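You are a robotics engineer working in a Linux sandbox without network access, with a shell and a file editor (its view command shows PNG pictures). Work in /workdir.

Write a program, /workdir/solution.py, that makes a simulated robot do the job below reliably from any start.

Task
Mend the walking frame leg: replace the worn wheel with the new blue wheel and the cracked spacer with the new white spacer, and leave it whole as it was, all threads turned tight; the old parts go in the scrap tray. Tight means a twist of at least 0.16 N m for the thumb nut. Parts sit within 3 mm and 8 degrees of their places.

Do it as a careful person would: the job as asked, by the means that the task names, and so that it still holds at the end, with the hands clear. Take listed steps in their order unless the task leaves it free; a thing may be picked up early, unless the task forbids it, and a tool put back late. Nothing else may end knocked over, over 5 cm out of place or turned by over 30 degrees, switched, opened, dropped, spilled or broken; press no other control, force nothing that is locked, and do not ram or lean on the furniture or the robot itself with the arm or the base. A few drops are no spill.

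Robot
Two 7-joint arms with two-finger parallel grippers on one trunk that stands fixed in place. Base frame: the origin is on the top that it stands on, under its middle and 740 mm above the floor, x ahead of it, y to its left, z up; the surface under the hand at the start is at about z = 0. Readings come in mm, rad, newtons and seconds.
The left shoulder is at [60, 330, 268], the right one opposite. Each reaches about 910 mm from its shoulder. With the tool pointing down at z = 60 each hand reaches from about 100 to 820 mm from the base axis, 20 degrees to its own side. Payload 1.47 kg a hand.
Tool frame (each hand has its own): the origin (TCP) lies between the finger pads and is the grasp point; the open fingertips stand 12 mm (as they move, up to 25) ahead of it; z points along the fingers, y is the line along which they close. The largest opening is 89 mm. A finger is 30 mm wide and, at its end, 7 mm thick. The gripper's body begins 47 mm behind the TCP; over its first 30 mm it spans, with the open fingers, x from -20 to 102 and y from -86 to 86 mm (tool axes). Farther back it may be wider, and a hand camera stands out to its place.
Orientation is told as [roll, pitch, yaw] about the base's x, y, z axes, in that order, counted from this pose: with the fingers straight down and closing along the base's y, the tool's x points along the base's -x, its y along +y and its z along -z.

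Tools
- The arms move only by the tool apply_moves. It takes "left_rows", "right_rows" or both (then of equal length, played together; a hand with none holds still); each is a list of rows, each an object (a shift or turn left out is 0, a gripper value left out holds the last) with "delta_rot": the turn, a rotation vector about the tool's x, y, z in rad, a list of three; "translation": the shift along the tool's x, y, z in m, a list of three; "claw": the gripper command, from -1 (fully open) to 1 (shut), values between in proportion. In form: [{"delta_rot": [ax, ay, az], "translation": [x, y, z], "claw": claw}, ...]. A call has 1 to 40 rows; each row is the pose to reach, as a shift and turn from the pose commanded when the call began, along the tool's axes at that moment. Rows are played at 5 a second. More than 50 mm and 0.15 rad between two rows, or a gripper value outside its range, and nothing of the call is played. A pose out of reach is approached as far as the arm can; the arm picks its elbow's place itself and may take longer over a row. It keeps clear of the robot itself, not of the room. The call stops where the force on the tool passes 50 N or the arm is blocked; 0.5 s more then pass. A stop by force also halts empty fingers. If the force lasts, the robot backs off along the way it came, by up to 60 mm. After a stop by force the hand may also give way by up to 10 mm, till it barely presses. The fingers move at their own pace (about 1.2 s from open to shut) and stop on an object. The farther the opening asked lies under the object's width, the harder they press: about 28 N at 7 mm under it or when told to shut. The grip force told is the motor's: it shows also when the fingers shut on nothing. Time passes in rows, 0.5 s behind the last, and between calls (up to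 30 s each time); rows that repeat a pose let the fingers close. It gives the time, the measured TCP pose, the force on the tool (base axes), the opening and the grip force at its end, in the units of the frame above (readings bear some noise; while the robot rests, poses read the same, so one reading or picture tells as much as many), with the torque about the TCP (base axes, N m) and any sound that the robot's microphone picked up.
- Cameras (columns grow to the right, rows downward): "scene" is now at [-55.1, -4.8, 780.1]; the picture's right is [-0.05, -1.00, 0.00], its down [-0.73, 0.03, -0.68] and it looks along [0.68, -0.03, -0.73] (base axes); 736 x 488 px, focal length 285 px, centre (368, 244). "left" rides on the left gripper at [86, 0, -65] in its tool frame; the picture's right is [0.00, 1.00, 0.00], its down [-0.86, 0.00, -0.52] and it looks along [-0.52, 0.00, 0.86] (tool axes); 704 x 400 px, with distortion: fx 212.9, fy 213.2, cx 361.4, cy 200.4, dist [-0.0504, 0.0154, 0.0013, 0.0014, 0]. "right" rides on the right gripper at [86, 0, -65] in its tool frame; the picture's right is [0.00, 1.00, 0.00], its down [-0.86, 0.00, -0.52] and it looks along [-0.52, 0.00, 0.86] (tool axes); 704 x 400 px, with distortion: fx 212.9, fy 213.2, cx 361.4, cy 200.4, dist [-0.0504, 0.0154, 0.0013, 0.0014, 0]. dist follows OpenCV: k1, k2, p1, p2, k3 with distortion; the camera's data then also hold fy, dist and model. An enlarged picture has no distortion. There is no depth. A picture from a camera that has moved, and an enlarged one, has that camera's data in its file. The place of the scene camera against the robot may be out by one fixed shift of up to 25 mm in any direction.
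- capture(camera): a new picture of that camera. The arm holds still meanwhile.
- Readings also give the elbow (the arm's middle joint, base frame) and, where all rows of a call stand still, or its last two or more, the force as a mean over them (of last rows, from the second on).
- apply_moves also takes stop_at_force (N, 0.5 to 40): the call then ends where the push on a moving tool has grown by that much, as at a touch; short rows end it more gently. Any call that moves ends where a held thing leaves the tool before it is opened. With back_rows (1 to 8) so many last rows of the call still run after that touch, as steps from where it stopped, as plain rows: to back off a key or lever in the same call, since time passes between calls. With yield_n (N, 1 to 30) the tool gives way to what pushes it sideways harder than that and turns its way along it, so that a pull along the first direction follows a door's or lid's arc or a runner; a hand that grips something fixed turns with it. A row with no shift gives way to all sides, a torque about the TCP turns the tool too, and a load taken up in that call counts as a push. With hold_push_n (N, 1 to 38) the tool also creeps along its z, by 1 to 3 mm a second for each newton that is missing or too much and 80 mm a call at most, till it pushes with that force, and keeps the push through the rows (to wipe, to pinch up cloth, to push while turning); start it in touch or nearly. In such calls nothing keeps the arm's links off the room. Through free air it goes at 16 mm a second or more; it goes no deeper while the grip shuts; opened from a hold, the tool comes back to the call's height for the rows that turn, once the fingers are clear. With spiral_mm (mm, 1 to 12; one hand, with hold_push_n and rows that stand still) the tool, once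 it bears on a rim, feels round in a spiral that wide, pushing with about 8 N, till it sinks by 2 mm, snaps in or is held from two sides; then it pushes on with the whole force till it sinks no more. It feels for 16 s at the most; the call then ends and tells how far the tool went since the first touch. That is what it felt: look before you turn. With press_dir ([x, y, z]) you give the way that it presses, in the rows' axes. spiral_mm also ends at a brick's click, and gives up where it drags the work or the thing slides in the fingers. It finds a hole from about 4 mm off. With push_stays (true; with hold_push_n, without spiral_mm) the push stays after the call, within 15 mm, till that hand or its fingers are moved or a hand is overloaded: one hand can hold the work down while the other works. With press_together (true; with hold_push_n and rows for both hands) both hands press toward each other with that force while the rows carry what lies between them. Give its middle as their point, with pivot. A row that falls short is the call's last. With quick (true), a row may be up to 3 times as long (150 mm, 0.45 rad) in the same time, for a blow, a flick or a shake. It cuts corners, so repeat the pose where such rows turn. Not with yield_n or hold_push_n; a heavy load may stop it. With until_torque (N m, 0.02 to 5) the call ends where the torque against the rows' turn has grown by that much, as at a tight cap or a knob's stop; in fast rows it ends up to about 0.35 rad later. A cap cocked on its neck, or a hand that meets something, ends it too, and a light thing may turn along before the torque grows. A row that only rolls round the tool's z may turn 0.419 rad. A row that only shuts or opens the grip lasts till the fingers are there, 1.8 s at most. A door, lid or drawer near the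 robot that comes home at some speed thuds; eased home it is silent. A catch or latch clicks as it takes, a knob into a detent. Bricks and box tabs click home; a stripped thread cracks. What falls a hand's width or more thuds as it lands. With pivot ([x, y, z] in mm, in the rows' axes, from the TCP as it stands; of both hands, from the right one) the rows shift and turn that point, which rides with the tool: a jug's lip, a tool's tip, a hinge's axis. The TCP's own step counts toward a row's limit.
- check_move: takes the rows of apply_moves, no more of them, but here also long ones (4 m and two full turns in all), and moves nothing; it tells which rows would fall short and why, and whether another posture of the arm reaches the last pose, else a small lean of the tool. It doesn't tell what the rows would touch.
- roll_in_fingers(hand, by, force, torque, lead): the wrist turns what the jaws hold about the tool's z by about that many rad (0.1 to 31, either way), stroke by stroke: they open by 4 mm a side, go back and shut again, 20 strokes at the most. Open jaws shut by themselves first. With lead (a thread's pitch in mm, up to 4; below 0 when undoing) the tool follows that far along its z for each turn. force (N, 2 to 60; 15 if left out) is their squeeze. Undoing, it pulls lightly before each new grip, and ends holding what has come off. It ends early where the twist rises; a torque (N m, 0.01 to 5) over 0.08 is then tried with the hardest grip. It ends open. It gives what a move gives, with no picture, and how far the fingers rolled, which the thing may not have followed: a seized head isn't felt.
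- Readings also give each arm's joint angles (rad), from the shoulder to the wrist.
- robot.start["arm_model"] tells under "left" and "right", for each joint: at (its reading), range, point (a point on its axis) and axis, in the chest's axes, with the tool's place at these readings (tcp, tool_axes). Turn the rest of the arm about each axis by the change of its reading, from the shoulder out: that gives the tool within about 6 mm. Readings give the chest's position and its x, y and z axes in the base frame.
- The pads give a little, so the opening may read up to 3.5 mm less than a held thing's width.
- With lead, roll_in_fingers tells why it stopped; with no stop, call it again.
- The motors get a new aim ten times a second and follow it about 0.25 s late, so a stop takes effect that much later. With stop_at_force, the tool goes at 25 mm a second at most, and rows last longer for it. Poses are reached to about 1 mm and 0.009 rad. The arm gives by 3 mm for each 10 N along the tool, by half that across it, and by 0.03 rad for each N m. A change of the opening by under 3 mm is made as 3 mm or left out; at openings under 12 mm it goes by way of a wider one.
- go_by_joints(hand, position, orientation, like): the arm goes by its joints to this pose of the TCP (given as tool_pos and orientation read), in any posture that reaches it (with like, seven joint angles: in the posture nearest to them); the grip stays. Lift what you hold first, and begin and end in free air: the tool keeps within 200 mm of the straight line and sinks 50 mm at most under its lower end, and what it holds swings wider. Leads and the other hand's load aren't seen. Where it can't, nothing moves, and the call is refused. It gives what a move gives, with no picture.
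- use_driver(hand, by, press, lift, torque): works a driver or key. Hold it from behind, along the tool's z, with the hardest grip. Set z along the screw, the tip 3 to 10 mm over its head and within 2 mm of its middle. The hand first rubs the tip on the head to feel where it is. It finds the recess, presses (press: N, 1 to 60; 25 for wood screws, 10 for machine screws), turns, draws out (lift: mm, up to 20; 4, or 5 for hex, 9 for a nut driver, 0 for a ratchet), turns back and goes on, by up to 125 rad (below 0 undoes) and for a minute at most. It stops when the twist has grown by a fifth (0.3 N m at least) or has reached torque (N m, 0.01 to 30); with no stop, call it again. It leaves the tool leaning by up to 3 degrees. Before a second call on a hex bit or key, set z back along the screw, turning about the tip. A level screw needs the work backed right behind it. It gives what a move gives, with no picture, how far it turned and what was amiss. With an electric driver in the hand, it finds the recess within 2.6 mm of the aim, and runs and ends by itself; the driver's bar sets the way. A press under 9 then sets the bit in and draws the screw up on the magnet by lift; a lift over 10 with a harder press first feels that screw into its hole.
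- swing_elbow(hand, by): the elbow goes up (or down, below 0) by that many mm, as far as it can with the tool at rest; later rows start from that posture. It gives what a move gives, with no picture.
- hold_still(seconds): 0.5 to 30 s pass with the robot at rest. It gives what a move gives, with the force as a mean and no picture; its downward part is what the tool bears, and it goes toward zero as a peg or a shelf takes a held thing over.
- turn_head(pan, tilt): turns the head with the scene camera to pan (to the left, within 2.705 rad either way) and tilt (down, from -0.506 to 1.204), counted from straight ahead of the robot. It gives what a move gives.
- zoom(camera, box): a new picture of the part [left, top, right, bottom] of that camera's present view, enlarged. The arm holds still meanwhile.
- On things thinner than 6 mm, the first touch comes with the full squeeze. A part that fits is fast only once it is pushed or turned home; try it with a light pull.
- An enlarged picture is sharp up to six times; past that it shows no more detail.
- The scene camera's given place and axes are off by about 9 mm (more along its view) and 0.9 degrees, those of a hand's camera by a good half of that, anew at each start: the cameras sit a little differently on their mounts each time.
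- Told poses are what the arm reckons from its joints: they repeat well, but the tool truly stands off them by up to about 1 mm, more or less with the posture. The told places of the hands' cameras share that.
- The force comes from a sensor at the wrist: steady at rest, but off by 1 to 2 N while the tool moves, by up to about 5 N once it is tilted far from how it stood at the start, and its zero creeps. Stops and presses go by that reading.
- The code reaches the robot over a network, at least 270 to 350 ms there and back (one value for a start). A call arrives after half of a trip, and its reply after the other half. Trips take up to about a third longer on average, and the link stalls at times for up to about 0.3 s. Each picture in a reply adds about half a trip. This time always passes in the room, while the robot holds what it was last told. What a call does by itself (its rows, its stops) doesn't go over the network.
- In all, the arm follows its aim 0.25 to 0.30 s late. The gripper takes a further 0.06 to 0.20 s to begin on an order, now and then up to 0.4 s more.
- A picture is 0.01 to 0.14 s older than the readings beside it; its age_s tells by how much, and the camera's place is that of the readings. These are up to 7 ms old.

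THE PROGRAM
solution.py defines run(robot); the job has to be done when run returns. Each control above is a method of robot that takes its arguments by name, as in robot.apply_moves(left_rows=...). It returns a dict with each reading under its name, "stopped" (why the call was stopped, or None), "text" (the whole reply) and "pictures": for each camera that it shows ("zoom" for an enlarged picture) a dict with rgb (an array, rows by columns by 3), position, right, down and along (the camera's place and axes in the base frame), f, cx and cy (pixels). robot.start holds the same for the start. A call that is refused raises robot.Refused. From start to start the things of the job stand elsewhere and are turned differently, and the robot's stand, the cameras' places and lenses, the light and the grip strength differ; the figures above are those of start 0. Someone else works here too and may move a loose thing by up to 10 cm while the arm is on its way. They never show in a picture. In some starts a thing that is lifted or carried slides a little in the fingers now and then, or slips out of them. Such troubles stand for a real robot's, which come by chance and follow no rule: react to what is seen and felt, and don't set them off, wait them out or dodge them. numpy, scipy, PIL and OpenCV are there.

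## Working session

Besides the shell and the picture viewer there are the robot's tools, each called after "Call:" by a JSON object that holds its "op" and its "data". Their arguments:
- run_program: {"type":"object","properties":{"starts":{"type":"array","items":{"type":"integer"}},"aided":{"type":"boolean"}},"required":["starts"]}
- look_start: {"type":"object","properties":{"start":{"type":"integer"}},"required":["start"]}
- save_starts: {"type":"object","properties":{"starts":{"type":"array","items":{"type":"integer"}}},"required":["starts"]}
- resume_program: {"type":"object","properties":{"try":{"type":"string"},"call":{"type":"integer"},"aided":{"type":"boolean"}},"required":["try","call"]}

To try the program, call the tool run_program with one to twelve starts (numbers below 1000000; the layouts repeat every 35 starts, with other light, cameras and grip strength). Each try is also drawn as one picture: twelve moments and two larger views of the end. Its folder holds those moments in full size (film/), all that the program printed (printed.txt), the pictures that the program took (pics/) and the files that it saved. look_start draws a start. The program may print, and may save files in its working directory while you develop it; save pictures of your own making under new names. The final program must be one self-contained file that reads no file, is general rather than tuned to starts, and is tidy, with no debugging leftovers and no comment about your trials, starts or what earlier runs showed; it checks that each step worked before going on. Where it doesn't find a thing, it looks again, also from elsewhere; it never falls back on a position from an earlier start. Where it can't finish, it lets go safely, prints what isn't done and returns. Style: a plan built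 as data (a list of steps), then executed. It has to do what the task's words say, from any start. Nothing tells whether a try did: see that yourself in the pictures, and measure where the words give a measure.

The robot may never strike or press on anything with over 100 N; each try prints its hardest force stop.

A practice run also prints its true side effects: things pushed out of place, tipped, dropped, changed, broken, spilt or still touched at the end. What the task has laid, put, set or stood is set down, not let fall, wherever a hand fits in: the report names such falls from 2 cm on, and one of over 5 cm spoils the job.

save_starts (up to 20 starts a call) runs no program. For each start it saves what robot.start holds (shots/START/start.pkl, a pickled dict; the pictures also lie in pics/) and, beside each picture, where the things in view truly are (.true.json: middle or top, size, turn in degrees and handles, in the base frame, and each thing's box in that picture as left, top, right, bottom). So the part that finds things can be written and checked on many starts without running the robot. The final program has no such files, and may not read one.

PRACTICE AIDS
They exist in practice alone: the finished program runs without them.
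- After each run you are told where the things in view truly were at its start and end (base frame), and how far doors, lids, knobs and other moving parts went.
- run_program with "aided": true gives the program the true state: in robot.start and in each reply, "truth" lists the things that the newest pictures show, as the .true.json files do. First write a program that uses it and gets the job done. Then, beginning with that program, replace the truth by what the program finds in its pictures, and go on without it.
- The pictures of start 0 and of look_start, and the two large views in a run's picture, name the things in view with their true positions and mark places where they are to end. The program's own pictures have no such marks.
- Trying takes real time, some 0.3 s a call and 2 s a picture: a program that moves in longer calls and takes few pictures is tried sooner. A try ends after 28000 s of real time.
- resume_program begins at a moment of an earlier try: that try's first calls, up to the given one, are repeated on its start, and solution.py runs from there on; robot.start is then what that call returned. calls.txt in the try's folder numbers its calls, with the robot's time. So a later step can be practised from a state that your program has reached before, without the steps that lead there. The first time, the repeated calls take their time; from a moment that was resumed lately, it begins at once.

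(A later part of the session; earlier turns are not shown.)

```bash
cd /workdir && cat src/b_choice.py src/d2_scene.py
```

```text
# ---------------------------------------------------------------- choosing hand, grip and place

@dataclass
class Transfer:
    """One carry: the hand, its poses at both ends, and where the part is left."""
    side: str
    take: np.ndarray
    put: np.ndarray
    place: str
    spot: np.ndarray
    cost: float
    open_by: float = OPEN_BY


REACH = {"left": Reach(1), "right": Reach(-1)}
HOVER = 48.0


def lift_from(world, part, spot):
    """How far a part rises from its spot until it, and the empty fingers, are in free air."""
    round_axle = np.linalg.norm((spot - world.axle)[:2]) < part.kind.radius
    return AXLE_TOP + 22 - spot[2] + part.kind.radius * np.hypot(*part.axis[:2]) if round_axle else HOVER


def spots_for(world, part, place):
    """(cost, point) of the spots at this place that could take the part, best first."""
    kind = part.kind
    if place == "axle":
        return [(0.0, at_height(world.axle, kind.seat))]
    if place == "tray":
        middle, angle = world.tray
        offsets = ([(u, 0) for u in (-32, 32)] if kind.is_wheel
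                   else itertools.product((-80, -62, 62, 80), (-35, 0, 35)))
        return [(0.0, at_height(middle + u * level(angle) + v * level(angle + np.pi / 2), TRAY_FLOOR))
                for u, v in offsets]
    spots, bare = world.bare_spots
    spots = spots[(bare > kind.radius + 15) & ~world.in_tray(spots)]
    room = np.min([distance(spots + 10 * UP) for name, distance in world.solids() if name != part.name], axis=0)
    room -= kind.radius
    cost = 0.12 * np.linalg.norm(spots - world.axle, axis=1) + 0.8 * np.maximum(0, 70 - room)
    return [(cost[i], spots[i]) for i in np.argsort(cost) if room[i] > 32]


def station(world, side, part, place, spot, tilt, near=None):
    """(cost, pose) for taking or leaving the upright part at a spot with this lean, or None."""
    kind = part.kind
    if place == "axle" and tilt not in kind.axle_tilts:
        return None
    offset = grip_offset(kind, tilt)
    if offset[2] - TIP_DEPTH > kind.height - 3:
        return None
    solids = [solid for solid in world.solids() if solid[0] != part.name]
    load = load_balls(kind, offset, -downward(tilt)) if place == "tray" else None
    touching = ("axle", *LEG_BLOCKS) if place == "axle" else ()
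    return REACH[side].best_heading(spot, offset, tilt, lift_from(world, part, spot), solids,
                                    kind.width + OPEN_BY, load, touching, near)


def best_put(world, side, part, place, tilt, near=None, tries=10, onward=None):
    """(cost, pose, spot) for leaving the part; onward(spot) gives the cost of what follows from there."""
    best = None
    for spot_cost, spot in spots_for(world, part, place):
        found = station(world, side, part, place, spot, tilt, near)
        later = 0.0 if found is None or onward is None else onward(spot)
        if found is None or later is None:
            continue
        if best is None or spot_cost + found[0] + later < best[0]:
            best = (spot_cost + found[0] + later, found[1], spot)
        tries -= 1
        if tries == 0:
            break
    return best


def choose_transfer(world, part, place, side_costs):
    """The best carry toward the place (straight there, or to a spot on the bench to take it anew), or None."""
    grips = list(itertools.product(REACH, ANY_TILT))

    def grip_cost(side, tilt):
        return side_costs[side] + 45 * abs(tilt)

    takes = {grip: found for grip in grips
             if (found := station(world, grip[0], part, part.place, part.base, grip[1]))}
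    options = []
    for (side, tilt), (cost, pose) in takes.items():
        if put := best_put(world, side, part, place, tilt, pose[3]):
            options.append(Transfer(side, pose, put[1], place, put[2], cost + put[0] + grip_cost(side, tilt)))
    if place != "bench" and takes and min((option.cost for option in options), default=np.inf) > 95:
        ends = {grip: put[0] + grip_cost(*grip) for grip in grips
                if (put := best_put(world, grip[0], part, place, grip[1]))}
        if ends:
            last_side, last_tilt = last = min(ends, key=ends.get)

            def onward(spot):
                again = station(world, last_side, part, "bench", spot, last_tilt)
                return again and again[0] + ends[last]
            for side, tilt in sorted(takes, key=lambda grip: takes[grip][0] + grip_cost(*grip))[:3]:
                cost, pose = takes[side, tilt]
                if put := best_put(world, side, part, "bench", tilt, pose[3], 25, onward):
                    options.append(Transfer(side, pose, put[1], "bench", put[2],
                                            cost + put[0] + grip_cost(side, tilt) + 10))
    return min(options, key=lambda option: option.cost, default=None)


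# ---------------------------------------------------------------- sliding the tray

def tray_way_out(world):
    """The least free shift along its length that has the tray's inside clear of the leaflet."""
    middle, angle = world.tray
    inside = np.array([middle + u * level(angle) + v * level(angle + np.pi / 2)
                       for u in range(-100, 101, 25) for v in (-65, 0, 65)])
    others = [distance for name, distance in world.solids() if name not in ("tray", "leaflet")]
    for by in sorted(range(-180, 181, 20), key=abs):
        points = inside + by * level(angle)
        if ((world.leaflet is None or wedge(*world.leaflet)(points + 45 * UP).min() > 0)
                and (by == 0 or min(distance(points + 10 * UP).min() for distance in others) > 20)):
            return by * level(angle)
    return np.zeros(3)


def choose_shove(world, start, shift, side_costs):
    """(side, pose) with the shut fingertips at the start from which the hand can go on by the shift, or None."""
    solids, options = world.solids(), []
    for (side, reach), tilt in itertools.product(REACH.items(), ANY_TILT):
        tip = np.array([PAD_HALF * np.sign(tilt), 0, TIP_DEPTH])
        found = reach.best_heading(start, tip, tilt, HOVER, solids, 0, touching=("tray",))
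        if found and min(reach.margins(found[1][None] + [*shift, 0, 0], solids, 0, touching=("tray",)))[0] > 0:
            options.append((found[0] + side_costs[side] + 45 * abs(tilt), side, found[1]))
    return min(options, key=lambda option: option[0])[1:] if options else None


# ---------------------------------------------------------------- standing up a part that has fallen

# Leans of the hand for taking such a part and for leaving it: turned by so much, it settles the new way up.
TURNING_TILTS = [(take, put) for take in ANY_TILT for put in ANY_TILT if abs(take - put) > 1]
RESCUE_OPEN_BY = 13.0


def rescue_grip(part, sunk, upness, take_tilt, put_tilt, shifts):
    """Where in the tool frame the fallen part's middle should lie so that the fingertips stay off the ground.

    sunk is how far the part reaches below what is round it; upness is that of its axis when it is left.
    """
    if part.kind.is_wheel:
        kind = replace(part.kind, grip_from=part.kind.height - WHEEL_STUB) if part.overturned else part.kind
        return grip_offset(kind, put_tilt) - downward(put_tilt) * kind.height / 2
    middles = np.array([(x, 0, z) for x in shifts for z in range(12, 24)], float)

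    def fingers_below(tilt, part_upness):
        corner = PAD_HALF * abs(np.sin(tilt)) + TIP_DEPTH * np.cos(tilt)
        return corner - middles @ downward(tilt) - part.kind.under_middle(part_upness)
    cost = np.maximum(fingers_below(put_tilt, upness), 0) + 0.6 * middles[:, 2] + 0.2 * abs(middles[:, 0])
    return middles[np.argmin(cost + 10 * np.maximum(fingers_below(take_tilt, part.axis[2]) + sunk + 1.2, 0))]


def likeness(pose, poses):
    """How many of the poses put the fingers much as this one does."""
    return sum(np.linalg.norm(pose[:3] - other[:3]) < 8 and abs(dot(tool_axes(pose).T, tool_axes(other).T)).min() > 0.97
               for other in poses)


def rescue_holds(part, turning):
    """(heading, lean to take, lean to leave, upward share of the axis then) of the ways to hold a fallen part."""
    bearing, upness = np.arctan2(part.axis[1], part.axis[0]), part.axis[2]
    quarters = range(4) if abs(upness) < 0.2 and not turning else (0, 2)
    for heading in [None] if abs(upness) > 0.995 else [bearing + quarter * np.pi / 2 for quarter in quarters]:
        lean = np.arctan2(part.axis @ level(heading or 0.0), upness)
        if part.kind.is_wheel:
            yield from ((heading, tilt + wrapped(2 * lean) / 2, tilt, 1.0) for tilt in ANY_TILT)
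        elif not turning:
            yield from ((heading, tilt, tilt, upness) for tilt in ANY_TILT)
        else:
            for take, put in TURNING_TILTS:
                then = np.cos(lean + put - take)
                then = abs(then) if part.kind.bore[1] else then
                if then > 0.85 or (part.overturned and then > upness + 0.45):
                    yield heading, take, put, then


def rescue_takes(world, part, turning, side_costs, failed, shifts=(range(-8, 9), [-9], [9])):
    """(cost, side, pose, grip, lean to leave) of the ways to take a fallen part, best first."""
    solids, takes = [solid for solid in world.solids() if solid[0] != part.name], []
    lift = lift_from(world, part, part.base)
    sunk = max((world.perch_under(part, part.lowest) or 0) - part.lowest[2], 0)
    for (heading, take_tilt, put_tilt, upness), shift in itertools.product(rescue_holds(part, turning), shifts):
        grip = rescue_grip(part, sunk, upness, take_tilt, put_tilt, shift)
        gap = part.width_along(level((heading or 0.0) + np.pi / 2)) + RESCUE_OPEN_BY
        for side, reach in REACH.items():
            take = reach.best_heading(part.middle, grip, take_tilt, lift, solids, gap, only=heading, least_room=-11)
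            if take:
                cost = take[0] + side_costs[side] + 160 * (1 - upness) + 4 * grip[2] + abs(grip[0])
                cost += 80 * abs(put_tilt) + 150 * likeness(take[1], failed)
                takes.append((cost, side, take[1], grip, put_tilt))
    return sorted(takes, key=lambda take: take[0])


def rescue_carries(world, part, place, takes, turns=(None,)):
    """The carries that the best takes allow, best first; turns are the hand's at the end, from straight outward."""
    solids = [solid for solid in world.solids() if solid[0] != part.name]
    spots, carries = spots_for(world, part, place), []
    for cost, side, take, grip, tilt in takes:
        reach, axis = REACH[side], part.axis @ tool_axes(take)
        load = load_balls(part.kind, grip - axis * part.kind.height / 2, axis)
        for (spot_cost, spot), turn in itertools.product(spots[:240:min(1 + len(spots) // 40, 8)], turns):
            if put := reach.best_heading(spot + UP * part.kind.under_middle(-axis @ downward(tilt)), grip, tilt, HOVER,
                                         solids, part.kind.width + OPEN_BY, load, near=take[3], least_room=5,
                                         only=None if turn is None else reach.outward(spot) + turn):
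                carries.append(Transfer(side, take, put[1], place, spot, cost + put[0] + spot_cost / 2, RESCUE_OPEN_BY))
        if len(carries) > 40:
            break
    return sorted(carries, key=lambda carry: carry.cost)


def choose_rescue(world, part, place, side_costs, failed):
    """The best carry for a part that has fallen or is hemmed in, or None.

    It is stood up on the bench, or else laid where that can be done next; scrap goes to the tray as it is.
    failed holds the poses in which the fingers did not get it.
    """
    def onward_cost(carry):
        axis = tool_axes(carry.put) @ (part.axis @ tool_axes(carry.take))
        laid = replace(part, axis=axis, base=at_height(carry.spot, part.middle[2]) - axis * part.kind.height / 2)
        return min((take[0] for take in rescue_takes(world, laid, True, side_costs, [], [range(-8, 9)])
                    if abs(take[4]) < 0.6), default=np.inf)
    plain = rescue_takes(world, part, False, side_costs, failed)
    if place == "tray" and (carries := rescue_carries(world, part, "tray", plain)):
        return carries[0]
    if part.kind.is_wheel or part.upright:
        return None if part.overturned else next(iter(rescue_carries(world, part, "bench", plain)), None)
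    options = rescue_carries(world, part, "bench", rescue_takes(world, part, True, side_costs, failed))[:1]
    if plain and not (options and options[0].cost < plain[0][0] + 30):
        carries = rescue_carries(world, part, "bench", plain, (0, -1.4, 1.4))[:40]
        options += sorted(carries, key=lambda carry: carry.cost + onward_cost(carry))[:1]
    return min(options, key=lambda carry: carry.cost, default=None)


# ---------------------------------------------------------------- finding the big things by their colours

BENCH_FROM = 165.0          # nearer than this is the robot's own stand
WORK_AREA = np.array([[x, y, 0] for x in range(300, 800, 20) for y in range(-600, 600, 20)], float)


def blobs(mask, least):
    """The pixels of each connected patch that has at least so many, the largest first."""
    _, labels, stats, _ = cv2.connectedComponentsWithStats(mask.astype(np.uint8))
    sizes = stats[:, cv2.CC_STAT_AREA]
    return [np.argwhere(labels == i)[:, ::-1] for i in np.argsort(-sizes) if i > 0 and sizes[i] >= least]


def box_corners(along, across, height):
    return np.array(list(itertools.product(along, across, (0, height))), float)


def fit_outline(picture, worth, bodies, starts, steps):
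    """(x, y, angle) at which the convex bodies cover the pixels of most worth, and the worth of each of those."""
    def covered(place):
        axes = Rotation.from_euler("z", place[2]).as_matrix()
        return worth[filled(picture, [picture.project(body @ axes.T + at_height(place, 0)) for body in bodies])]

    def gain(place):
        return covered(place).sum()
    best, steps = max(np.array(starts, float), key=gain), np.diag(steps)
    for halvings in np.repeat(range(6), 5):
        best = max([best, *(best + steps / 2 ** halvings), *(best - steps / 2 ** halvings)], key=gain)
    return best, np.append(covered(best), 0)


def find_tray(picture):
    """(middle, angle) of the green tray, or None.  Things may hide parts of it, but bench and floor can't."""
    warm, green, bright = np.moveaxis(tones(cv2.GaussianBlur(picture.rgb, (0, 0), 0.8)), -1, 0)
    green, bare = green > 0.27, (green < 0.15) & np.where(bright > 4.2, warm < 0.1, warm > 0.4)
    for patch in blobs(green, 300)[:1]:
        middle = picture.on_level(patch.mean(axis=0), TRAY_WALL / 2)
        starts = [(*(middle + off * level(angle))[:2], angle)
                  for angle in np.arange(0, np.pi, 0.2) for off in (-70, -35, 0, 35, 70)]
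        body = box_corners(*np.outer(TRAY_HALF, (-1, 1)), TRAY_WALL)
        place, worth = fit_outline(picture, 1.0 * green - bare - 0.05, [body], starts, [16, 16, 0.1])
        if worth.mean() > 0.2:
            return at_height(place, 0), place[2]
    return None


class Survey:
    """A picture of the whole bench, sorted by colour."""

    def __init__(self, picture):
        self.picture = picture
        tone = tones(cv2.GaussianBlur(picture.rgb, (0, 0), 0.8))
        tone -= np.median(sample(tone, picture.project(WORK_AREA)[None])[0], axis=0)
        warm, green, bright = np.moveaxis(tone, -1, 0)
        self.bare = (abs(warm) < 0.17) & (abs(green) < 0.07) & (abs(bright + 0.1) < 0.7)
        pixels = np.moveaxis(np.indices(picture.size), 0, -1).transpose(1, 0, 2)
        ahead = picture.on_level(pixels, 0)[..., 0] > BENCH_FROM
        bench = filled(picture, blobs(self.bare, 1)[:1]) & ahead
        self.red = bench & (warm > 0.7) & (green < -0.25)
        self.wood = bench & (warm > 0.9) & (green > -0.25)
        self.cream = (bench & (bright > -0.7) | ahead & (bright > 0)) & (abs(warm - 0.48) < 0.31) & (abs(green) < 0.12)

    def axle(self):
        """The axle is under the red cap that has a wheel below it; None if there is no such cap."""
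        wheel, cap = KINDS["worn wheel"], KINDS["end cap"]
        spots = [self.picture.on_level(blob.mean(axis=0), cap.seat + cap.height / 2) for blob in blobs(self.red, 12)]
        if spots:
            scores, _ = climb(self.picture, wheel, resting_at(wheel, wheel.seat, 1), spots, [3, 3, 0])
            if scores.max() > 0.2:
                return at_height(spots[scores.argmax()], 0)
        return None

    def leg_angle(self, axle):
        bodies = [box_corners((start, end), (-half, half), height)
                  for start, end, half, height in (LEG_BLOCKS["plate"], LEG_BLOCKS["clamps"])]
        starts = [(*axle[:2], angle) for angle in np.arange(-np.pi, np.pi, 0.1)]
        return fit_outline(self.picture, self.wood - 0.3 * self.bare, bodies, starts, [0, 0, 0.05])[0][2]

    def leaflet(self):
        """(middle of its foot, axes) of the leaflet, standing or toppled; None if it is not on the bench."""
        foot, top, heel = ([(u, v, z) for v in (-LEAFLET_HALF, LEAFLET_HALF)] for u, z in LEAFLET_SIDE)
        sheets, worth = np.array([foot + top, foot + heel]), 1.0 * self.cream - self.bare
        starts = list(itertools.product(range(200, 600, 40), range(-400, 401, 50), (-0.3, 0, 0.3)))
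        place, covered = fit_outline(self.picture, worth, sheets, starts, [20, 20, 0.15])
        if covered.mean() > 0.82:
            return at_height(place, 0), Rotation.from_euler("z", place[2]).as_matrix()
        fits = []
        for patch, pitch in itertools.product(blobs(self.cream, 3000)[:1], LEAFLET_PITCHES):
            rest = Rotation.from_euler("y", pitch).as_matrix()
            bodies, middle = sheets @ rest.T, self.picture.on_level(patch.mean(axis=0), 90)
            shift = -at_height(bodies.mean(axis=(0, 1)), bodies[..., 2].min())
            starts = [(middle[0] + x, middle[1] + y, angle) for x in (-50, 0, 50) for y in (-50, 0, 50)
                      for angle in np.arange(0, 2 * np.pi, 0.2)]
            place, covered = fit_outline(self.picture, worth - 0.2, bodies + shift, starts, [20, 20, 0.15])
            turn = Rotation.from_euler("z", place[2]).as_matrix()
            fits.append((covered.sum(), at_height(place, 0) + turn @ shift, turn @ rest))
        return max(fits, key=lambda fit: fit[0])[1:] if fits else None

    def bare_spots(self, axle):
        """Points round the axle, and how far the bench is bare all round each."""
        step = 5
        points = axle + np.stack(np.meshgrid(range(-400, 401, step), range(-600, 601, step), 0), axis=-1)[:, :, 0]
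        bare = sample(cv2.medianBlur(self.bare.astype(np.uint8), 5), self.picture.project(points))
        room = step * cv2.distanceTransform(np.pad(bare, 1), cv2.DIST_L2, 5)[1:-1, 1:-1]
        return points[::5, ::5].reshape(-1, 3), room[::5, ::5].ravel()

    def tell(self, world):
        world.leg_angle, world.leaflet = self.leg_angle(world.axle), self.leaflet()
        world.tray, world.bare_spots = find_tray(self.picture), self.bare_spots(world.axle)
        if world.tray is None:
            raise Trouble("the scrap tray is not in sight")
```

```bash
cd /workdir; cat dev/log.py; cat dev/vlog.py; cat dev/data.py
```

```text
# ======== dev hooks: logging
import pickle, time as _time
np.set_printoptions(precision=2, suppress=True, linewidth=200)
LOG = []
STATE = {}
_print = print
def _say(*a):
    with open('log.txt', 'a') as f: _print('   ', *a, file=f)
def print(*a):
    _say('>>', *a)
    if not a[0].startswith('done'): _print(*a, flush=True)
_do = Arm.do
_KNOWN = ('time', 'left_', 'right_', 'chest', 'head pan', 'left joints allow', 'right joints allow', 'truth')
def _logged_do(self, control, **arguments):
    import sys
    stopped = _do(self, control, **arguments)
    STATE['n'] = STATE.get('n', 0) + 1
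    f = sys._getframe(1); names = []
    while f and len(names) < 3:
        if f.f_code.co_name not in ('play', 'follow'): names.append(f.f_code.co_name)
        f = f.f_back
    extra = [l[:110] for l in self.reply['text'].split('\n') if not l.startswith(_KNOWN)]
    q = self.read('joint angles')
    _say(f"#{STATE['n']} t{self.reply['time']:.0f} {self.side[0]} {'<'.join(names[:2])}", self.pose, 'F', self.read('ft_force'), 'Mz', self.read('moment')[2], 'gap', self.gap, 'q237', q[[1, 2, 6]], 'el', int(np.linalg.norm(self.read('elbow') - self.reach.posture(self.pose[None])[3][0])), *extra)
    return stopped
Arm.do = _logged_do
class _Robot:
    def __init__(s, robot):
        s.r = robot; s.Refused = robot.Refused; s.start = dict(robot.start)
        if 'left' not in (s.start.get('pictures') or {}) or 'scene' not in s.start['pictures']:
            s.start['pictures'] = {c: robot.capture(camera=c)['pictures'][c] for c in ('left', 'right', 'scene')}
    def __getattr__(s, name):
        fn = getattr(s.r, name)
        if name == 'turn_head': STATE['n'] = STATE.get('n', 0) + 1
        if name not in ('zoom', 'capture'): return fn
        def call(**kw):
            import sys
            r = fn(**kw); STATE['n'] = STATE.get('n', 0) + 1
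            data = next(iter(r['pictures'].values()))
            data['truth'] = {t['name']: t for t in r.get('truth', [])}
            f = sys._getframe(1); names = []
            while f and len(names) < 4: names.append(f.f_code.co_name); f = f.f_back
            job = STATE['job']; arm = job.arms.get(kw['camera'])
            e = dict(n=STATE['n'], cam=kw['camera'], why=names, truth=data['truth'], parts={k: (p.place, p.base, p.axis) for k, p in job.world.parts.items()})
            fl = sys._getframe(2).f_locals
            if 'part' in fl: e['part'] = fl['part'].name
            elif 'hold' in fl: e['part'] = fl['hold'].part.name
            if arm: e.update(position=arm.position, axes=arm.axes, gap=arm.gap, mount=arm.mount, hold=arm.hold and (arm.hold.part.name, arm.hold.offset, arm.hold.axis))
            data['n'] = STATE['n']
            e['world'] = pickle.dumps({k: v for k, v in vars(job.world).items() if k not in ('parts', 'bare_spots')}); e['head'] = job.head.mount
            LOG.append(e); pickle.dump(LOG, open('log.pkl', 'wb'))
            return r
        return call
_init = Job.__init__
def _logged_init(self, robot):
    STATE['job'] = self; _init(self, robot)
Job.__init__ = _logged_init
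_run = run
def run(robot):
    t0 = _time.time()
    try: _run(_Robot(robot))
    except SystemExit: pass
    print('real s', round(_time.time() - t0))


# ======== dev hooks: vision logging
def _tr(picture, name):
    t = picture.data.get('truth', {}).get(name)
    return t and ('true', t['centre'], 'tilt', t['tilt'])
def _wrap(name, show):
    fn = globals()[name]
    def w(*a, **k):
        r = fn(*a, **k); _say('   ', name, *show(r, *a)); return r
    globals()[name] = w
_mv = lambda r: r and f'{r.side} {r.take} -> {r.put} {r.place} cost {r.cost:.0f}'
_nm = lambda kind: next(n for n, k in KINDS.items() if k is kind)
_wrap('find_part', lambda r, p, w, part, pt, reach: ('#%s' % p.data.get('n'), part.name, pt.round(), reach, [(round(float(s), 2), (b + a * part.kind.height / 2).round(1).tolist(), round(float(a[2]))) for s, b, a in sorted(r, key=lambda f: -f[0])[:2]], _tr(p, part.name)))
_wrap('find_on_axle', lambda r, p, kind, axle: ('#%s' % p.data.get('n'), _nm(kind), round(r[0], 2), r[1], _tr(p, _nm(kind))))
_wrap('find_held', lambda r, p, arm: ('#%s' % p.data.get('n'), arm.hold.part.name, round(r[0], 2), r[1], 'was', arm.hold.offset, _tr(p, arm.hold.part.name)))
_wrap('solve_mount', lambda r, s, part: (part.name, len(s), r[0][:3], np.degrees(r[0][3:]), r[1], round(r[2], 1), _tr(s[0][0], part.name)))
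_wrap('find_tray', lambda r, p: (r and (r[0], np.degrees(r[1])), p.data.get('truth', {}).get('scrap tray')))
_wrap('choose_transfer', lambda r, w, part, *a: (part.name, _mv(r)))
_wrap('choose_rescue', lambda r, w, part, *a: (part.name, part.middle, part.axis, _mv(r)))
import glob,json,pickle,os,numpy as np
from PIL import Image, ImageDraw
exec(''.join(open(f).read() for f in sorted(glob.glob('/workdir/src/*.py'))))
np.set_printoptions(precision=2,suppress=True,linewidth=170)
def loadpic(f):
    p=json.load(open(f.replace('.png','.json'))); p={k:(np.array(v) if isinstance(v,list) else v) for k,v in p.items()}
    p['rgb']=np.array(Image.open(f).convert('RGB')); return p
def entries(d):
    L=pickle.load(open(d+'/log.pkl','rb')); F=sorted((f for f in glob.glob(d+'/pics/*.png') if not os.path.basename(f).startswith('000')),key=lambda f:int(os.path.basename(f).split('_')[0]))
    F=F[len(F)-len(L):]
    for e,f in zip(L,F): e['file']=f; e['run']=d
    return L
def pic(e,mount=None): return Picture(loadpic(e['file']),np.zeros(6) if mount is None else mount)
def sheet(ims,cols,w=300,out='/workdir/m.png'):
    h=int(w*ims[0][0].shape[0]/ims[0][0].shape[1]); T=[]
    for im,t in ims:
        c=Image.fromarray(im).resize((w,h),Image.LANCZOS); ImageDraw.Draw(c).text((2,2),t,fill=(255,255,0)); T.append(np.array(c))
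    while len(T)%cols: T.append(np.zeros_like(T[0]))
    Image.fromarray(np.vstack([np.hstack(T[i:i+cols]) for i in range(0,len(T),cols)])).save(out)
RUNS=sorted(glob.glob('/workdir/runs/02[01]_start*'))
def overlay(p,kind,base,axis=UP,reach=None,size=480):
    fr,out,h=frames_toward(p.eye,base[None],axis[None]); pts,ways,seen=edges_of(kind,out,h)
    px=p.project(base+pts[0]@fr[0])[seen[0]]; c=p.project(base+axis*kind.height/2); r=int((reach or kind.radius*1.6)*p.scale_at(base))
    im=Image.fromarray(p.rgb).transform((size,size),Image.EXTENT,(c[0]-r+.5,c[1]-r+.5,c[0]+r+.5,c[1]+r+.5),Image.BICUBIC); D=ImageDraw.Draw(im)
    for q in (px-c+r)*size/2/r: D.ellipse([q[0]-1.5,q[1]-1.5,q[0]+1.5,q[1]+1.5],fill=(0,255,0))
    return np.array(im)
SURVEY=sorted((d for d in glob.glob('/workdir/runs/02[234]_start*') if not d.endswith('start6')),key=lambda d:int(d.split('start')[1]))
def alltruth(L):
    T={}
    for e in L: T.update(e['truth'])
    return T
```

```bash
cd /workdir && cat src/e_arm.py src/c_picture.py
```

```text
# ---------------------------------------------------------------- moving one arm

FINGERS_DOWN = np.diag([-1.0, 1.0, -1.0])
WIDEST = 89.0
ROW_STEP, ROW_TURN = 24.0, 0.135
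PARKING = np.array([250.0, 560.0, 400.0])


@dataclass
class Hold:
    """A part in the fingers: the middle of its underside and its axis, in the tool frame."""
    part: Part
    offset: np.ndarray
    axis: np.ndarray
    gap: float


class Arm(Camera):
    """An arm, with the camera on its hand."""

    def __init__(self, robot, side):
        super().__init__(robot, side)
        self.side, self.reach = side, REACH[side]
        self.reply = robot.start
        self.hold = None
        self.calibrated = False
        parking = PARKING * [1, self.reach.sign, 1]
        self.parking = np.array([*parking, self.reach.outward(parking), 0])
        self.first_frame = self.position, self.axes

    def read(self, name):
        return np.array(self.reply[f"{self.side}_{name}"], float)

    @property
    def position(self):
        return self.read("tool_pos")

    @property
    def axes(self):
        return Rotation.from_euler("xyz", self.read("orientation")).as_matrix() @ FINGERS_DOWN

    @property
    def gap(self):
        return float(self.read("finger_gap"))

    @property
    def pose(self):
        """The measured pose; the last joint tells which way round the hand is turned."""
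        x, y, z = self.axes.T
        heading = np.arctan2(y[1], y[0]) + np.pi / 2
        about = self.reach.outward(self.position) + self.reach.sign * self.read("joint angles")[6]
        heading += 2 * np.pi * np.round((about - heading) / (2 * np.pi))
        return np.array([*self.position, heading, np.arctan2(-x[2], -z[2])])

    @property
    def elbow_astray(self):
        """Whether the elbow has drifted from where the planned ways expect it."""
        _, shoulder_lean, arm_roll = self.read("joint angles")[:3]
        off = np.linalg.norm(self.read("elbow") - self.reach.posture(self.pose[None])[3][0])
        return off > 100 or (abs(arm_roll) > 0.8 and shoulder_lean < 0.4)

    @property
    def load(self):
        return self.hold and load_balls(self.hold.part.kind, self.hold.offset, self.hold.axis)

    @property
    def held_base(self):
        return self.position + self.axes @ self.hold.offset

    @property
    def held_middle(self):
        return self.held_base + self.axes @ self.hold.axis * self.hold.part.kind.height / 2

    @property
    def held_lowest(self):
        return self.held_middle[2] - self.hold.part.kind.under_middle((self.axes @ self.hold.axis)[2])

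    @property
    def lost_hold(self):
        return self.hold is not None and abs(self.gap - self.hold.gap) > 4

    def heard(self, sound):
        return any(sound in line for line in self.reply["text"].splitlines() if line.startswith("heard"))

    def do(self, control, **arguments):
        """Calls a control and tells why it was stopped, if it was."""
        self.reply = getattr(self.robot, control)(**arguments)
        return self.reply["stopped"]

    def play(self, rows, **options):
        return self.do("apply_moves", **{f"{self.side}_rows": rows}, **options)

    def shift_row(self, shift):
        return {"translation": (shift @ self.axes / 1000).tolist()}

    def follow(self, way, step=ROW_STEP, opening=None, **options):
        """Goes through the way points, resting for a row at each corner."""
        way = [self.pose, *way]
        legs = [between(pair, step, ROW_TURN) for pair in zip(way, way[1:])]
        poses = np.concatenate([np.vstack([leg, leg[-1:]]) for leg in legs])[:-1]
        while len(poses):
            count = min(40, np.sum(np.cumprod(abs(poses[:, 3] - poses[0, 3]) < 2.5)))
            rows = [{**self.shift_row(pose[:3] - self.position),
                     "delta_rot": Rotation.from_matrix(self.axes.T @ tool_axes(pose)).as_rotvec().tolist(),
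                     **({} if opening is None else {"claw": 1 - 2 * opening / WIDEST})} for pose in poses[:count]]
            if stopped := self.play(rows, **options):
                return stopped
            poses = poses[count:]
        return None

    def settle(self, pose):
        """Goes to a pose close by and takes out what is left of the error."""
        for _ in range(2):
            error = abs(self.pose - pose)
            if (error[:3].max() < 0.7 and error[3:].max() < 0.008) or self.follow([pose], step=12):
                return

    def feel_down(self, by, force, step=2.0):
        """Sinks straight down; tells whether something was touched."""
        return bool(self.follow([raised(self.pose, -by)], step=step, stop_at_force=force))

    def rise(self, to, step=8.0):
        """Goes straight up to this height; tells whether it was stopped."""
        pose = self.pose
        return to > pose[2] + 1 and bool(self.follow([raised(pose, to - pose[2])], step=step))

    def open_to(self, gap):
        self.play([{"claw": float(np.clip(1 - 2 * gap / WIDEST, -1, 1))}])

    def press_down(self, force, **options):
        return self.play([{}] * 3, hold_push_n=force, press_dir=(-UP @ self.axes).tolist(), **options)

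    def strain(self, way, most, done):
        """Pulls (way 1) or pushes (way -1) ever harder, giving way sideways, up to most N; tells if done()."""
        zero, start, aim = self.read("ft_force"), self.position, np.zeros(3)
        force, finished = np.zeros(3), False
        while not finished and -way * force[2] < most and abs(aim[2]) < 45:
            shift = np.array([*(0.25 * force[:2]), 2.5 * way])
            stopped = self.play([self.shift_row(shift / 2), self.shift_row(shift)])
            aim = self.position - start if stopped else aim + shift
            force = self.read("ft_force") - zero
            finished = done()
            if stopped:
                break
        self.play([{}] * 2)
        if np.linalg.norm(self.read("ft_force") - zero) > 3:
            back = self.position - start - aim
            self.play([self.shift_row(back * share) for share in (0.33, 0.67, 1.0)])
        return finished

    def unfold(self, pose):
        """Goes by the joints to a pose in free air, into the posture with the elbow up."""
        outward = self.reach.outward(pose)
        like = [-self.reach.sign * outward, 0.3, 0, 1.5, 0, 1.2, self.reach.sign * (pose[3] - outward)]
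        orientation = Rotation.from_matrix(tool_axes(pose) @ FINGERS_DOWN).as_euler("xyz")
        if self.do("go_by_joints", hand=self.side, position=pose[:3].tolist(),
                   orientation=orientation.tolist(), like=[float(q) for q in like]):
            raise Trouble(f"the {self.side} arm was stopped on its way")

    def high_over(self, point):
        """An easy pose, above all things, in the direction of the point."""
        outward = self.reach.outward(point)
        return np.array([*at_height(self.reach.shoulder + 490 * level(outward), 370), outward, 0])

    @property
    def view(self):
        return self.view_from(self.position, self.axes)

    def view_from(self, position, axes):
        first, (first_position, first_axes) = self.view_data, self.first_frame
        turn = axes @ first_axes.T
        return Picture({**first, "position": position + turn @ (first["position"] - first_position),
                        **{name: turn @ first[name] for name in ("right", "down", "along")}}, self.mount)

    def viewpoints(self, point, looks, solids):
        """For each (turn, height), a pose within reach from which the camera sees the point well."""
        outward, poses = self.reach.outward(point), []
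        for turn, height in looks:
            tried = np.array([[*(point + UP * height - level(outward) * back), outward + turn, tilt]
                              for back in range(0, 176, 35) for tilt in (0, -0.4)])
            roomy = np.min(self.reach.margins(tried, solids, WIDEST), axis=0) > 5
            poses += [pose for pose in tried[roomy] if self.view_from(pose[:3], tool_axes(pose)).faces(point, 50)][:1]
        return poses


# ---------------------------------------------------------------- pictures

class Picture:
    """A picture with its camera; mount holds the camera's shift and turn from its told place."""

    def __init__(self, data, mount=np.zeros(6)):
        self.data, self.rgb = data, data["rgb"]
        told = np.array([data["right"], data["down"], data["along"]], float).T
        self.eye = data["position"] + told @ mount[:3]
        self.axes = told @ Rotation.from_rotvec(mount[3:]).as_matrix()
        self.focal = np.array([data["f"], data.get("fy", data["f"])], float)
        self.centre = np.array([data["cx"], data["cy"]], float)
        self.dist = data.get("dist", np.zeros(5))
        self.size = np.array(self.rgb.shape[1::-1])

    def project(self, points):
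        d = (points - self.eye) @ self.axes
        x, y = np.moveaxis(np.clip(d[..., :2] / np.maximum(d[..., 2:], 1e-3), -2.5, 2.5), -1, 0)
        k1, k2, p1, p2, _ = self.dist
        r2 = x * x + y * y
        grow = 1 + k1 * r2 + k2 * r2 * r2
        bent = [x * grow + 2 * p1 * x * y + p2 * (r2 + 2 * x * x), y * grow + p1 * (r2 + 2 * y * y) + 2 * p2 * x * y]
        return np.stack(bent, axis=-1) * self.focal + self.centre

    def shows(self, points, margin=0):
        pixels = self.project(points)
        return ((pixels >= margin) & (pixels < self.size - margin)).all(axis=-1)

    def faces(self, point, margin=0):
        """Whether it shows the point from well above."""
        return self.shows(point, margin) and unit(self.eye - point)[2] > 0.45

    def on_level(self, pixels, z):
        """The points at height z that an undistorted picture shows at these pixels."""
        flat = (pixels - self.centre) / self.focal
        rays = np.concatenate([flat, np.ones_like(flat[..., :1])], axis=-1) @ self.axes.T
        return self.eye + rays * ((z - self.eye[2]) / np.minimum(rays[..., 2], -1e-3))[..., None]

    def scale_at(self, point):
        """Pixels per mm."""
        return self.focal[0] / max((point - self.eye) @ self.axes[:, 2], 1.0)

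    def box_round(self, point, reach):
        """The box of this picture's shape that shows all within reach of the point."""
        half = np.clip(reach * self.scale_at(point) / self.size[1], 1 / 12, 0.49) * self.size
        middle = np.clip(self.project(point), half, self.size - half)
        return [int(v) for v in np.concatenate([middle - half, middle + half])]


def sample(image, pixels):
    return cv2.remap(image, pixels.astype(np.float32), None, cv2.INTER_LINEAR)


def tones(rgb):
    """Warmth, greenness and brightness of colours, as logs of ratios."""
    red, green, blue = np.moveaxis(np.log(rgb.astype(np.float32) + 8), -1, 0)
    return np.stack([red - blue, green - (red + blue) / 2, (red + green + blue) / 3], axis=-1)


def filled(picture, outlines):
    """The mask of what lies within the convex hulls of these sets of pixels."""
    mask = np.zeros(picture.rgb.shape[:2], np.uint8)
    for pixels in outlines:
        cv2.fillConvexPoly(mask, cv2.convexHull(np.int32(pixels * 16)), 1, shift=4)
    return mask > 0


class Camera:
    """Takes enlarged pictures; its view tells what it would show as it stands."""

    def __init__(self, robot, name):
        self.robot, self.name, self.mount = robot, name, np.zeros(6)
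        self.view_data = robot.start["pictures"][name]

    @property
    def view(self):
        return Picture(self.view_data, self.mount)

    def picture(self, point, reach):
        """An enlarged picture of all within reach of the point."""
        reply = self.robot.zoom(camera=self.name, box=self.view.box_round(point, reach))
        return Picture(reply["pictures"]["zoom"], self.mount)
```

```bash
cd /workdir && grep -n ">>\|choose_\|find_tray" runs/035_start9/log.txt | cut -c1-230 | head -70
```

```text
5:        find_tray (array([ 765.99, -142.17,    0.  ]), np.float64(94.00088826365068)) {'name': 'scrap tray', 'top': [759.0, -141.0, 4.0], 'size': [224.0, 154.0], 'yaw': 94.0}
14:        find_tray (array([ 768.65, -144.28,    0.  ]), np.float64(93.46374033071554)) {'name': 'scrap tray', 'top': [759.0, -141.0, 4.0], 'size': [224.0, 154.0], 'yaw': 94.0}
15:    >> done: look over the bench
36:    >> done: find the blue wheel
43:    >> done: find the white spacer
45:        find_tray (array([ 755.04, -142.99,    0.  ]), np.float64(93.28469101973717)) {'name': 'scrap tray', 'top': [759.0, -141.0, 4.0], 'size': [224.0, 154.0], 'yaw': 94.0}
47:        find_tray (array([ 755.45, -142.33,    0.  ]), np.float64(93.28469101973717)) {'name': 'scrap tray', 'top': [759.0, -141.0, 4.0], 'size': [224.0, 154.0], 'yaw': 94.0}
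53:        find_tray (array([754.55, -24.86,   0.  ]), np.float64(99.73046621495895)) {'name': 'scrap tray', 'centre': [757.0, -23.0, 13.0], 'size': [230.0, 160.0, 26.0], 'yaw': 99.0, 'tilt': 0, 'foot_top_z': [0.0, 26.0]}
54:    >> done: see that the scrap tray is free
55:        choose_transfer end cap left [590.19  90.58 161.8   -0.42   0.  ] -> [465.19  15.58  26.8   -1.66   0.  ] bench cost 40
73:    >> done: pull off the end cap
74:        choose_transfer thumb nut left [590.19  90.58 142.3   -0.42   0.  ] -> [515.19 215.58  26.8    1.35   0.  ] bench cost 48
90:    >> done: unscrew the thumb nut
91:        choose_transfer steel collar left [590.19  90.58 132.8   -0.42   0.  ] -> [740.19 215.58  26.8   -0.37   0.  ] bench cost 45
103:    >> done: lift off the steel collar
105:        find_tray (array([754.69, -25.09,   0.  ]), np.float64(99.55141690398057)) {'name': 'scrap tray', 'centre': [757.0, -23.0, 13.0], 'size': [230.0, 160.0, 26.0], 'yaw': 99.0, 'tilt': 0, 'foot_top_z': [0.0, 26.0]}
106:        choose_transfer worn wheel left [593.83  95.96 118.41   0.98   0.52] -> [746.91  12.48  54.41   1.96   0.52] tray cost 62
118:    >> done: lift off the worn wheel
120:        find_tray (array([754.81, -24.87,   0.  ]), np.float64(99.55141690398052)) {'name': 'scrap tray', 'centre': [757.0, -23.0, 13.0], 'size': [230.0, 160.0, 26.0], 'yaw': 99.0, 'tilt': 0, 'foot_top_z': [0.0, 26.0]}
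121:        choose_transfer cracked spacer left [594.82  95.13  82.91   0.78   0.52] -> [471.26 142.88  30.91   0.36   0.52] bench cost 175
134:        find_tray (array([754.99, -24.36,   0.  ]), np.float64(99.73046621495892)) {'name': 'scrap tray', 'centre': [757.0, -23.0, 13.0], 'size': [230.0, 160.0, 26.0], 'yaw': 99.0, 'tilt': 0, 'foot_top_z': [0.0, 26.0]}
135:        choose_transfer cracked spacer left [461.59 135.82  30.91   0.76  -0.52] -> [724.48 -91.64  34.91   0.04  -0.52] tray cost 117
148:    >> done: lift off the cracked spacer
149:    >> done: gather what has strayed
150:        choose_rescue white spacer [ 684.76 -191.31   12.  ] [0.93 0.36 0.  ] left [ 677.74 -173.4    27.49   -1.2    -0.52] -> [372.41 158.41  27.49  -1.96  -0.52] bench cost 531
155:    >>   the white spacer is not as it was
156:        choose_rescue white spacer [ 678.54 -156.95   14.97] [-0.35  0.89  0.29] left [ 677.23 -153.58   39.4    -1.2    -0.52] -> [433.72  97.46  26.1   -1.91   0.52] bench cost 325
171:    >>   the white spacer is not as it was
187:        choose_rescue white spacer [ 502.99 -235.97   12.  ] [-0.41  0.91  0.  ] right [ 495.08 -218.43   27.49   -1.15   -0.52] -> [392.4  -62.29  37.41  -0.91   0.52] bench cost 282
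203:    >>   the fingers met something over the white spacer
206:        choose_rescue white spacer [ 500.2  -234.17    9.31] [-0.37  0.92  0.15] right [ 496.94 -225.97   30.76   -1.19   -0.52] -> [398.76 -70.53  30.36  -0.91   0.52] bench cost 236
210:    >>   the white spacer is not as it was
211:        choose_rescue white spacer [ 517.19 -230.84   17.33] [0.89 0.44 0.05] right [ 510.92 -218.22   35.31   -1.11   -0.26] -> [ 355.67 -124.02   30.37   -0.83   -0.26] bench cost 380
216:    >>   the white spacer is not as it was
226:        choose_rescue white spacer [ 532.85 -251.86   12.  ] [0.91 0.41 0.  ] right [ 524.95 -234.32   27.49    1.99    0.52] -> [ 357.71 -116.7    27.49    1.97    0.52] bench cost 468
233:    >>   the white spacer is not as it was
234:        choose_rescue white spacer [ 513.09 -272.76   17.69] [ 0.94  0.33 -0.08] None
235:    >>   no hand can bring the white spacer to the axle
238:        choose_rescue white spacer [ 513.09 -272.76   17.69] [ 0.94  0.33 -0.08] None
239:    >>   no hand can bring the white spacer to the axle
242:        choose_rescue white spacer [ 513.09 -272.76   17.69] [ 0.94  0.33 -0.08] None
243:    >>   no hand can bring the white spacer to the axle
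263:        choose_rescue white spacer [ 652.31 -177.55   19.04] [-0.38  0.92  0.09] right [ 650.93 -174.21   43.47   -1.18   -0.52] -> [401.94 -74.65  27.86  -0.91   0.52] bench cost 339
277:    >>   the white spacer is not as it was
278:        choose_rescue white spacer [ 711.23 -181.01    5.39] [0.91 0.42 0.04] None
279:    >>   no hand can bring the white spacer to the axle
282:        choose_rescue white spacer [ 711.23 -181.01    5.39] [0.91 0.42 0.04] None
283:    >>   no hand can bring the white spacer to the axle
285:        choose_rescue white spacer [ 711.23 -181.01    5.39] [0.91 0.42 0.04] None
286:    >>   no hand can bring the white spacer to the axle
296:        choose_rescue white spacer [ 534.73 -256.42    7.58] [ 0.92  0.38 -0.02] None
297:    >>   no hand can bring the white spacer to the axle
302:    >> not done: fit the white spacer; fit the blue wheel; refit the steel collar; screw the thumb nut on tight; press the end cap on; leave the worn wheel in the scrap tray; leave the cracked spacer in the scrap tray; leave t
303:    >> real s 1077
```

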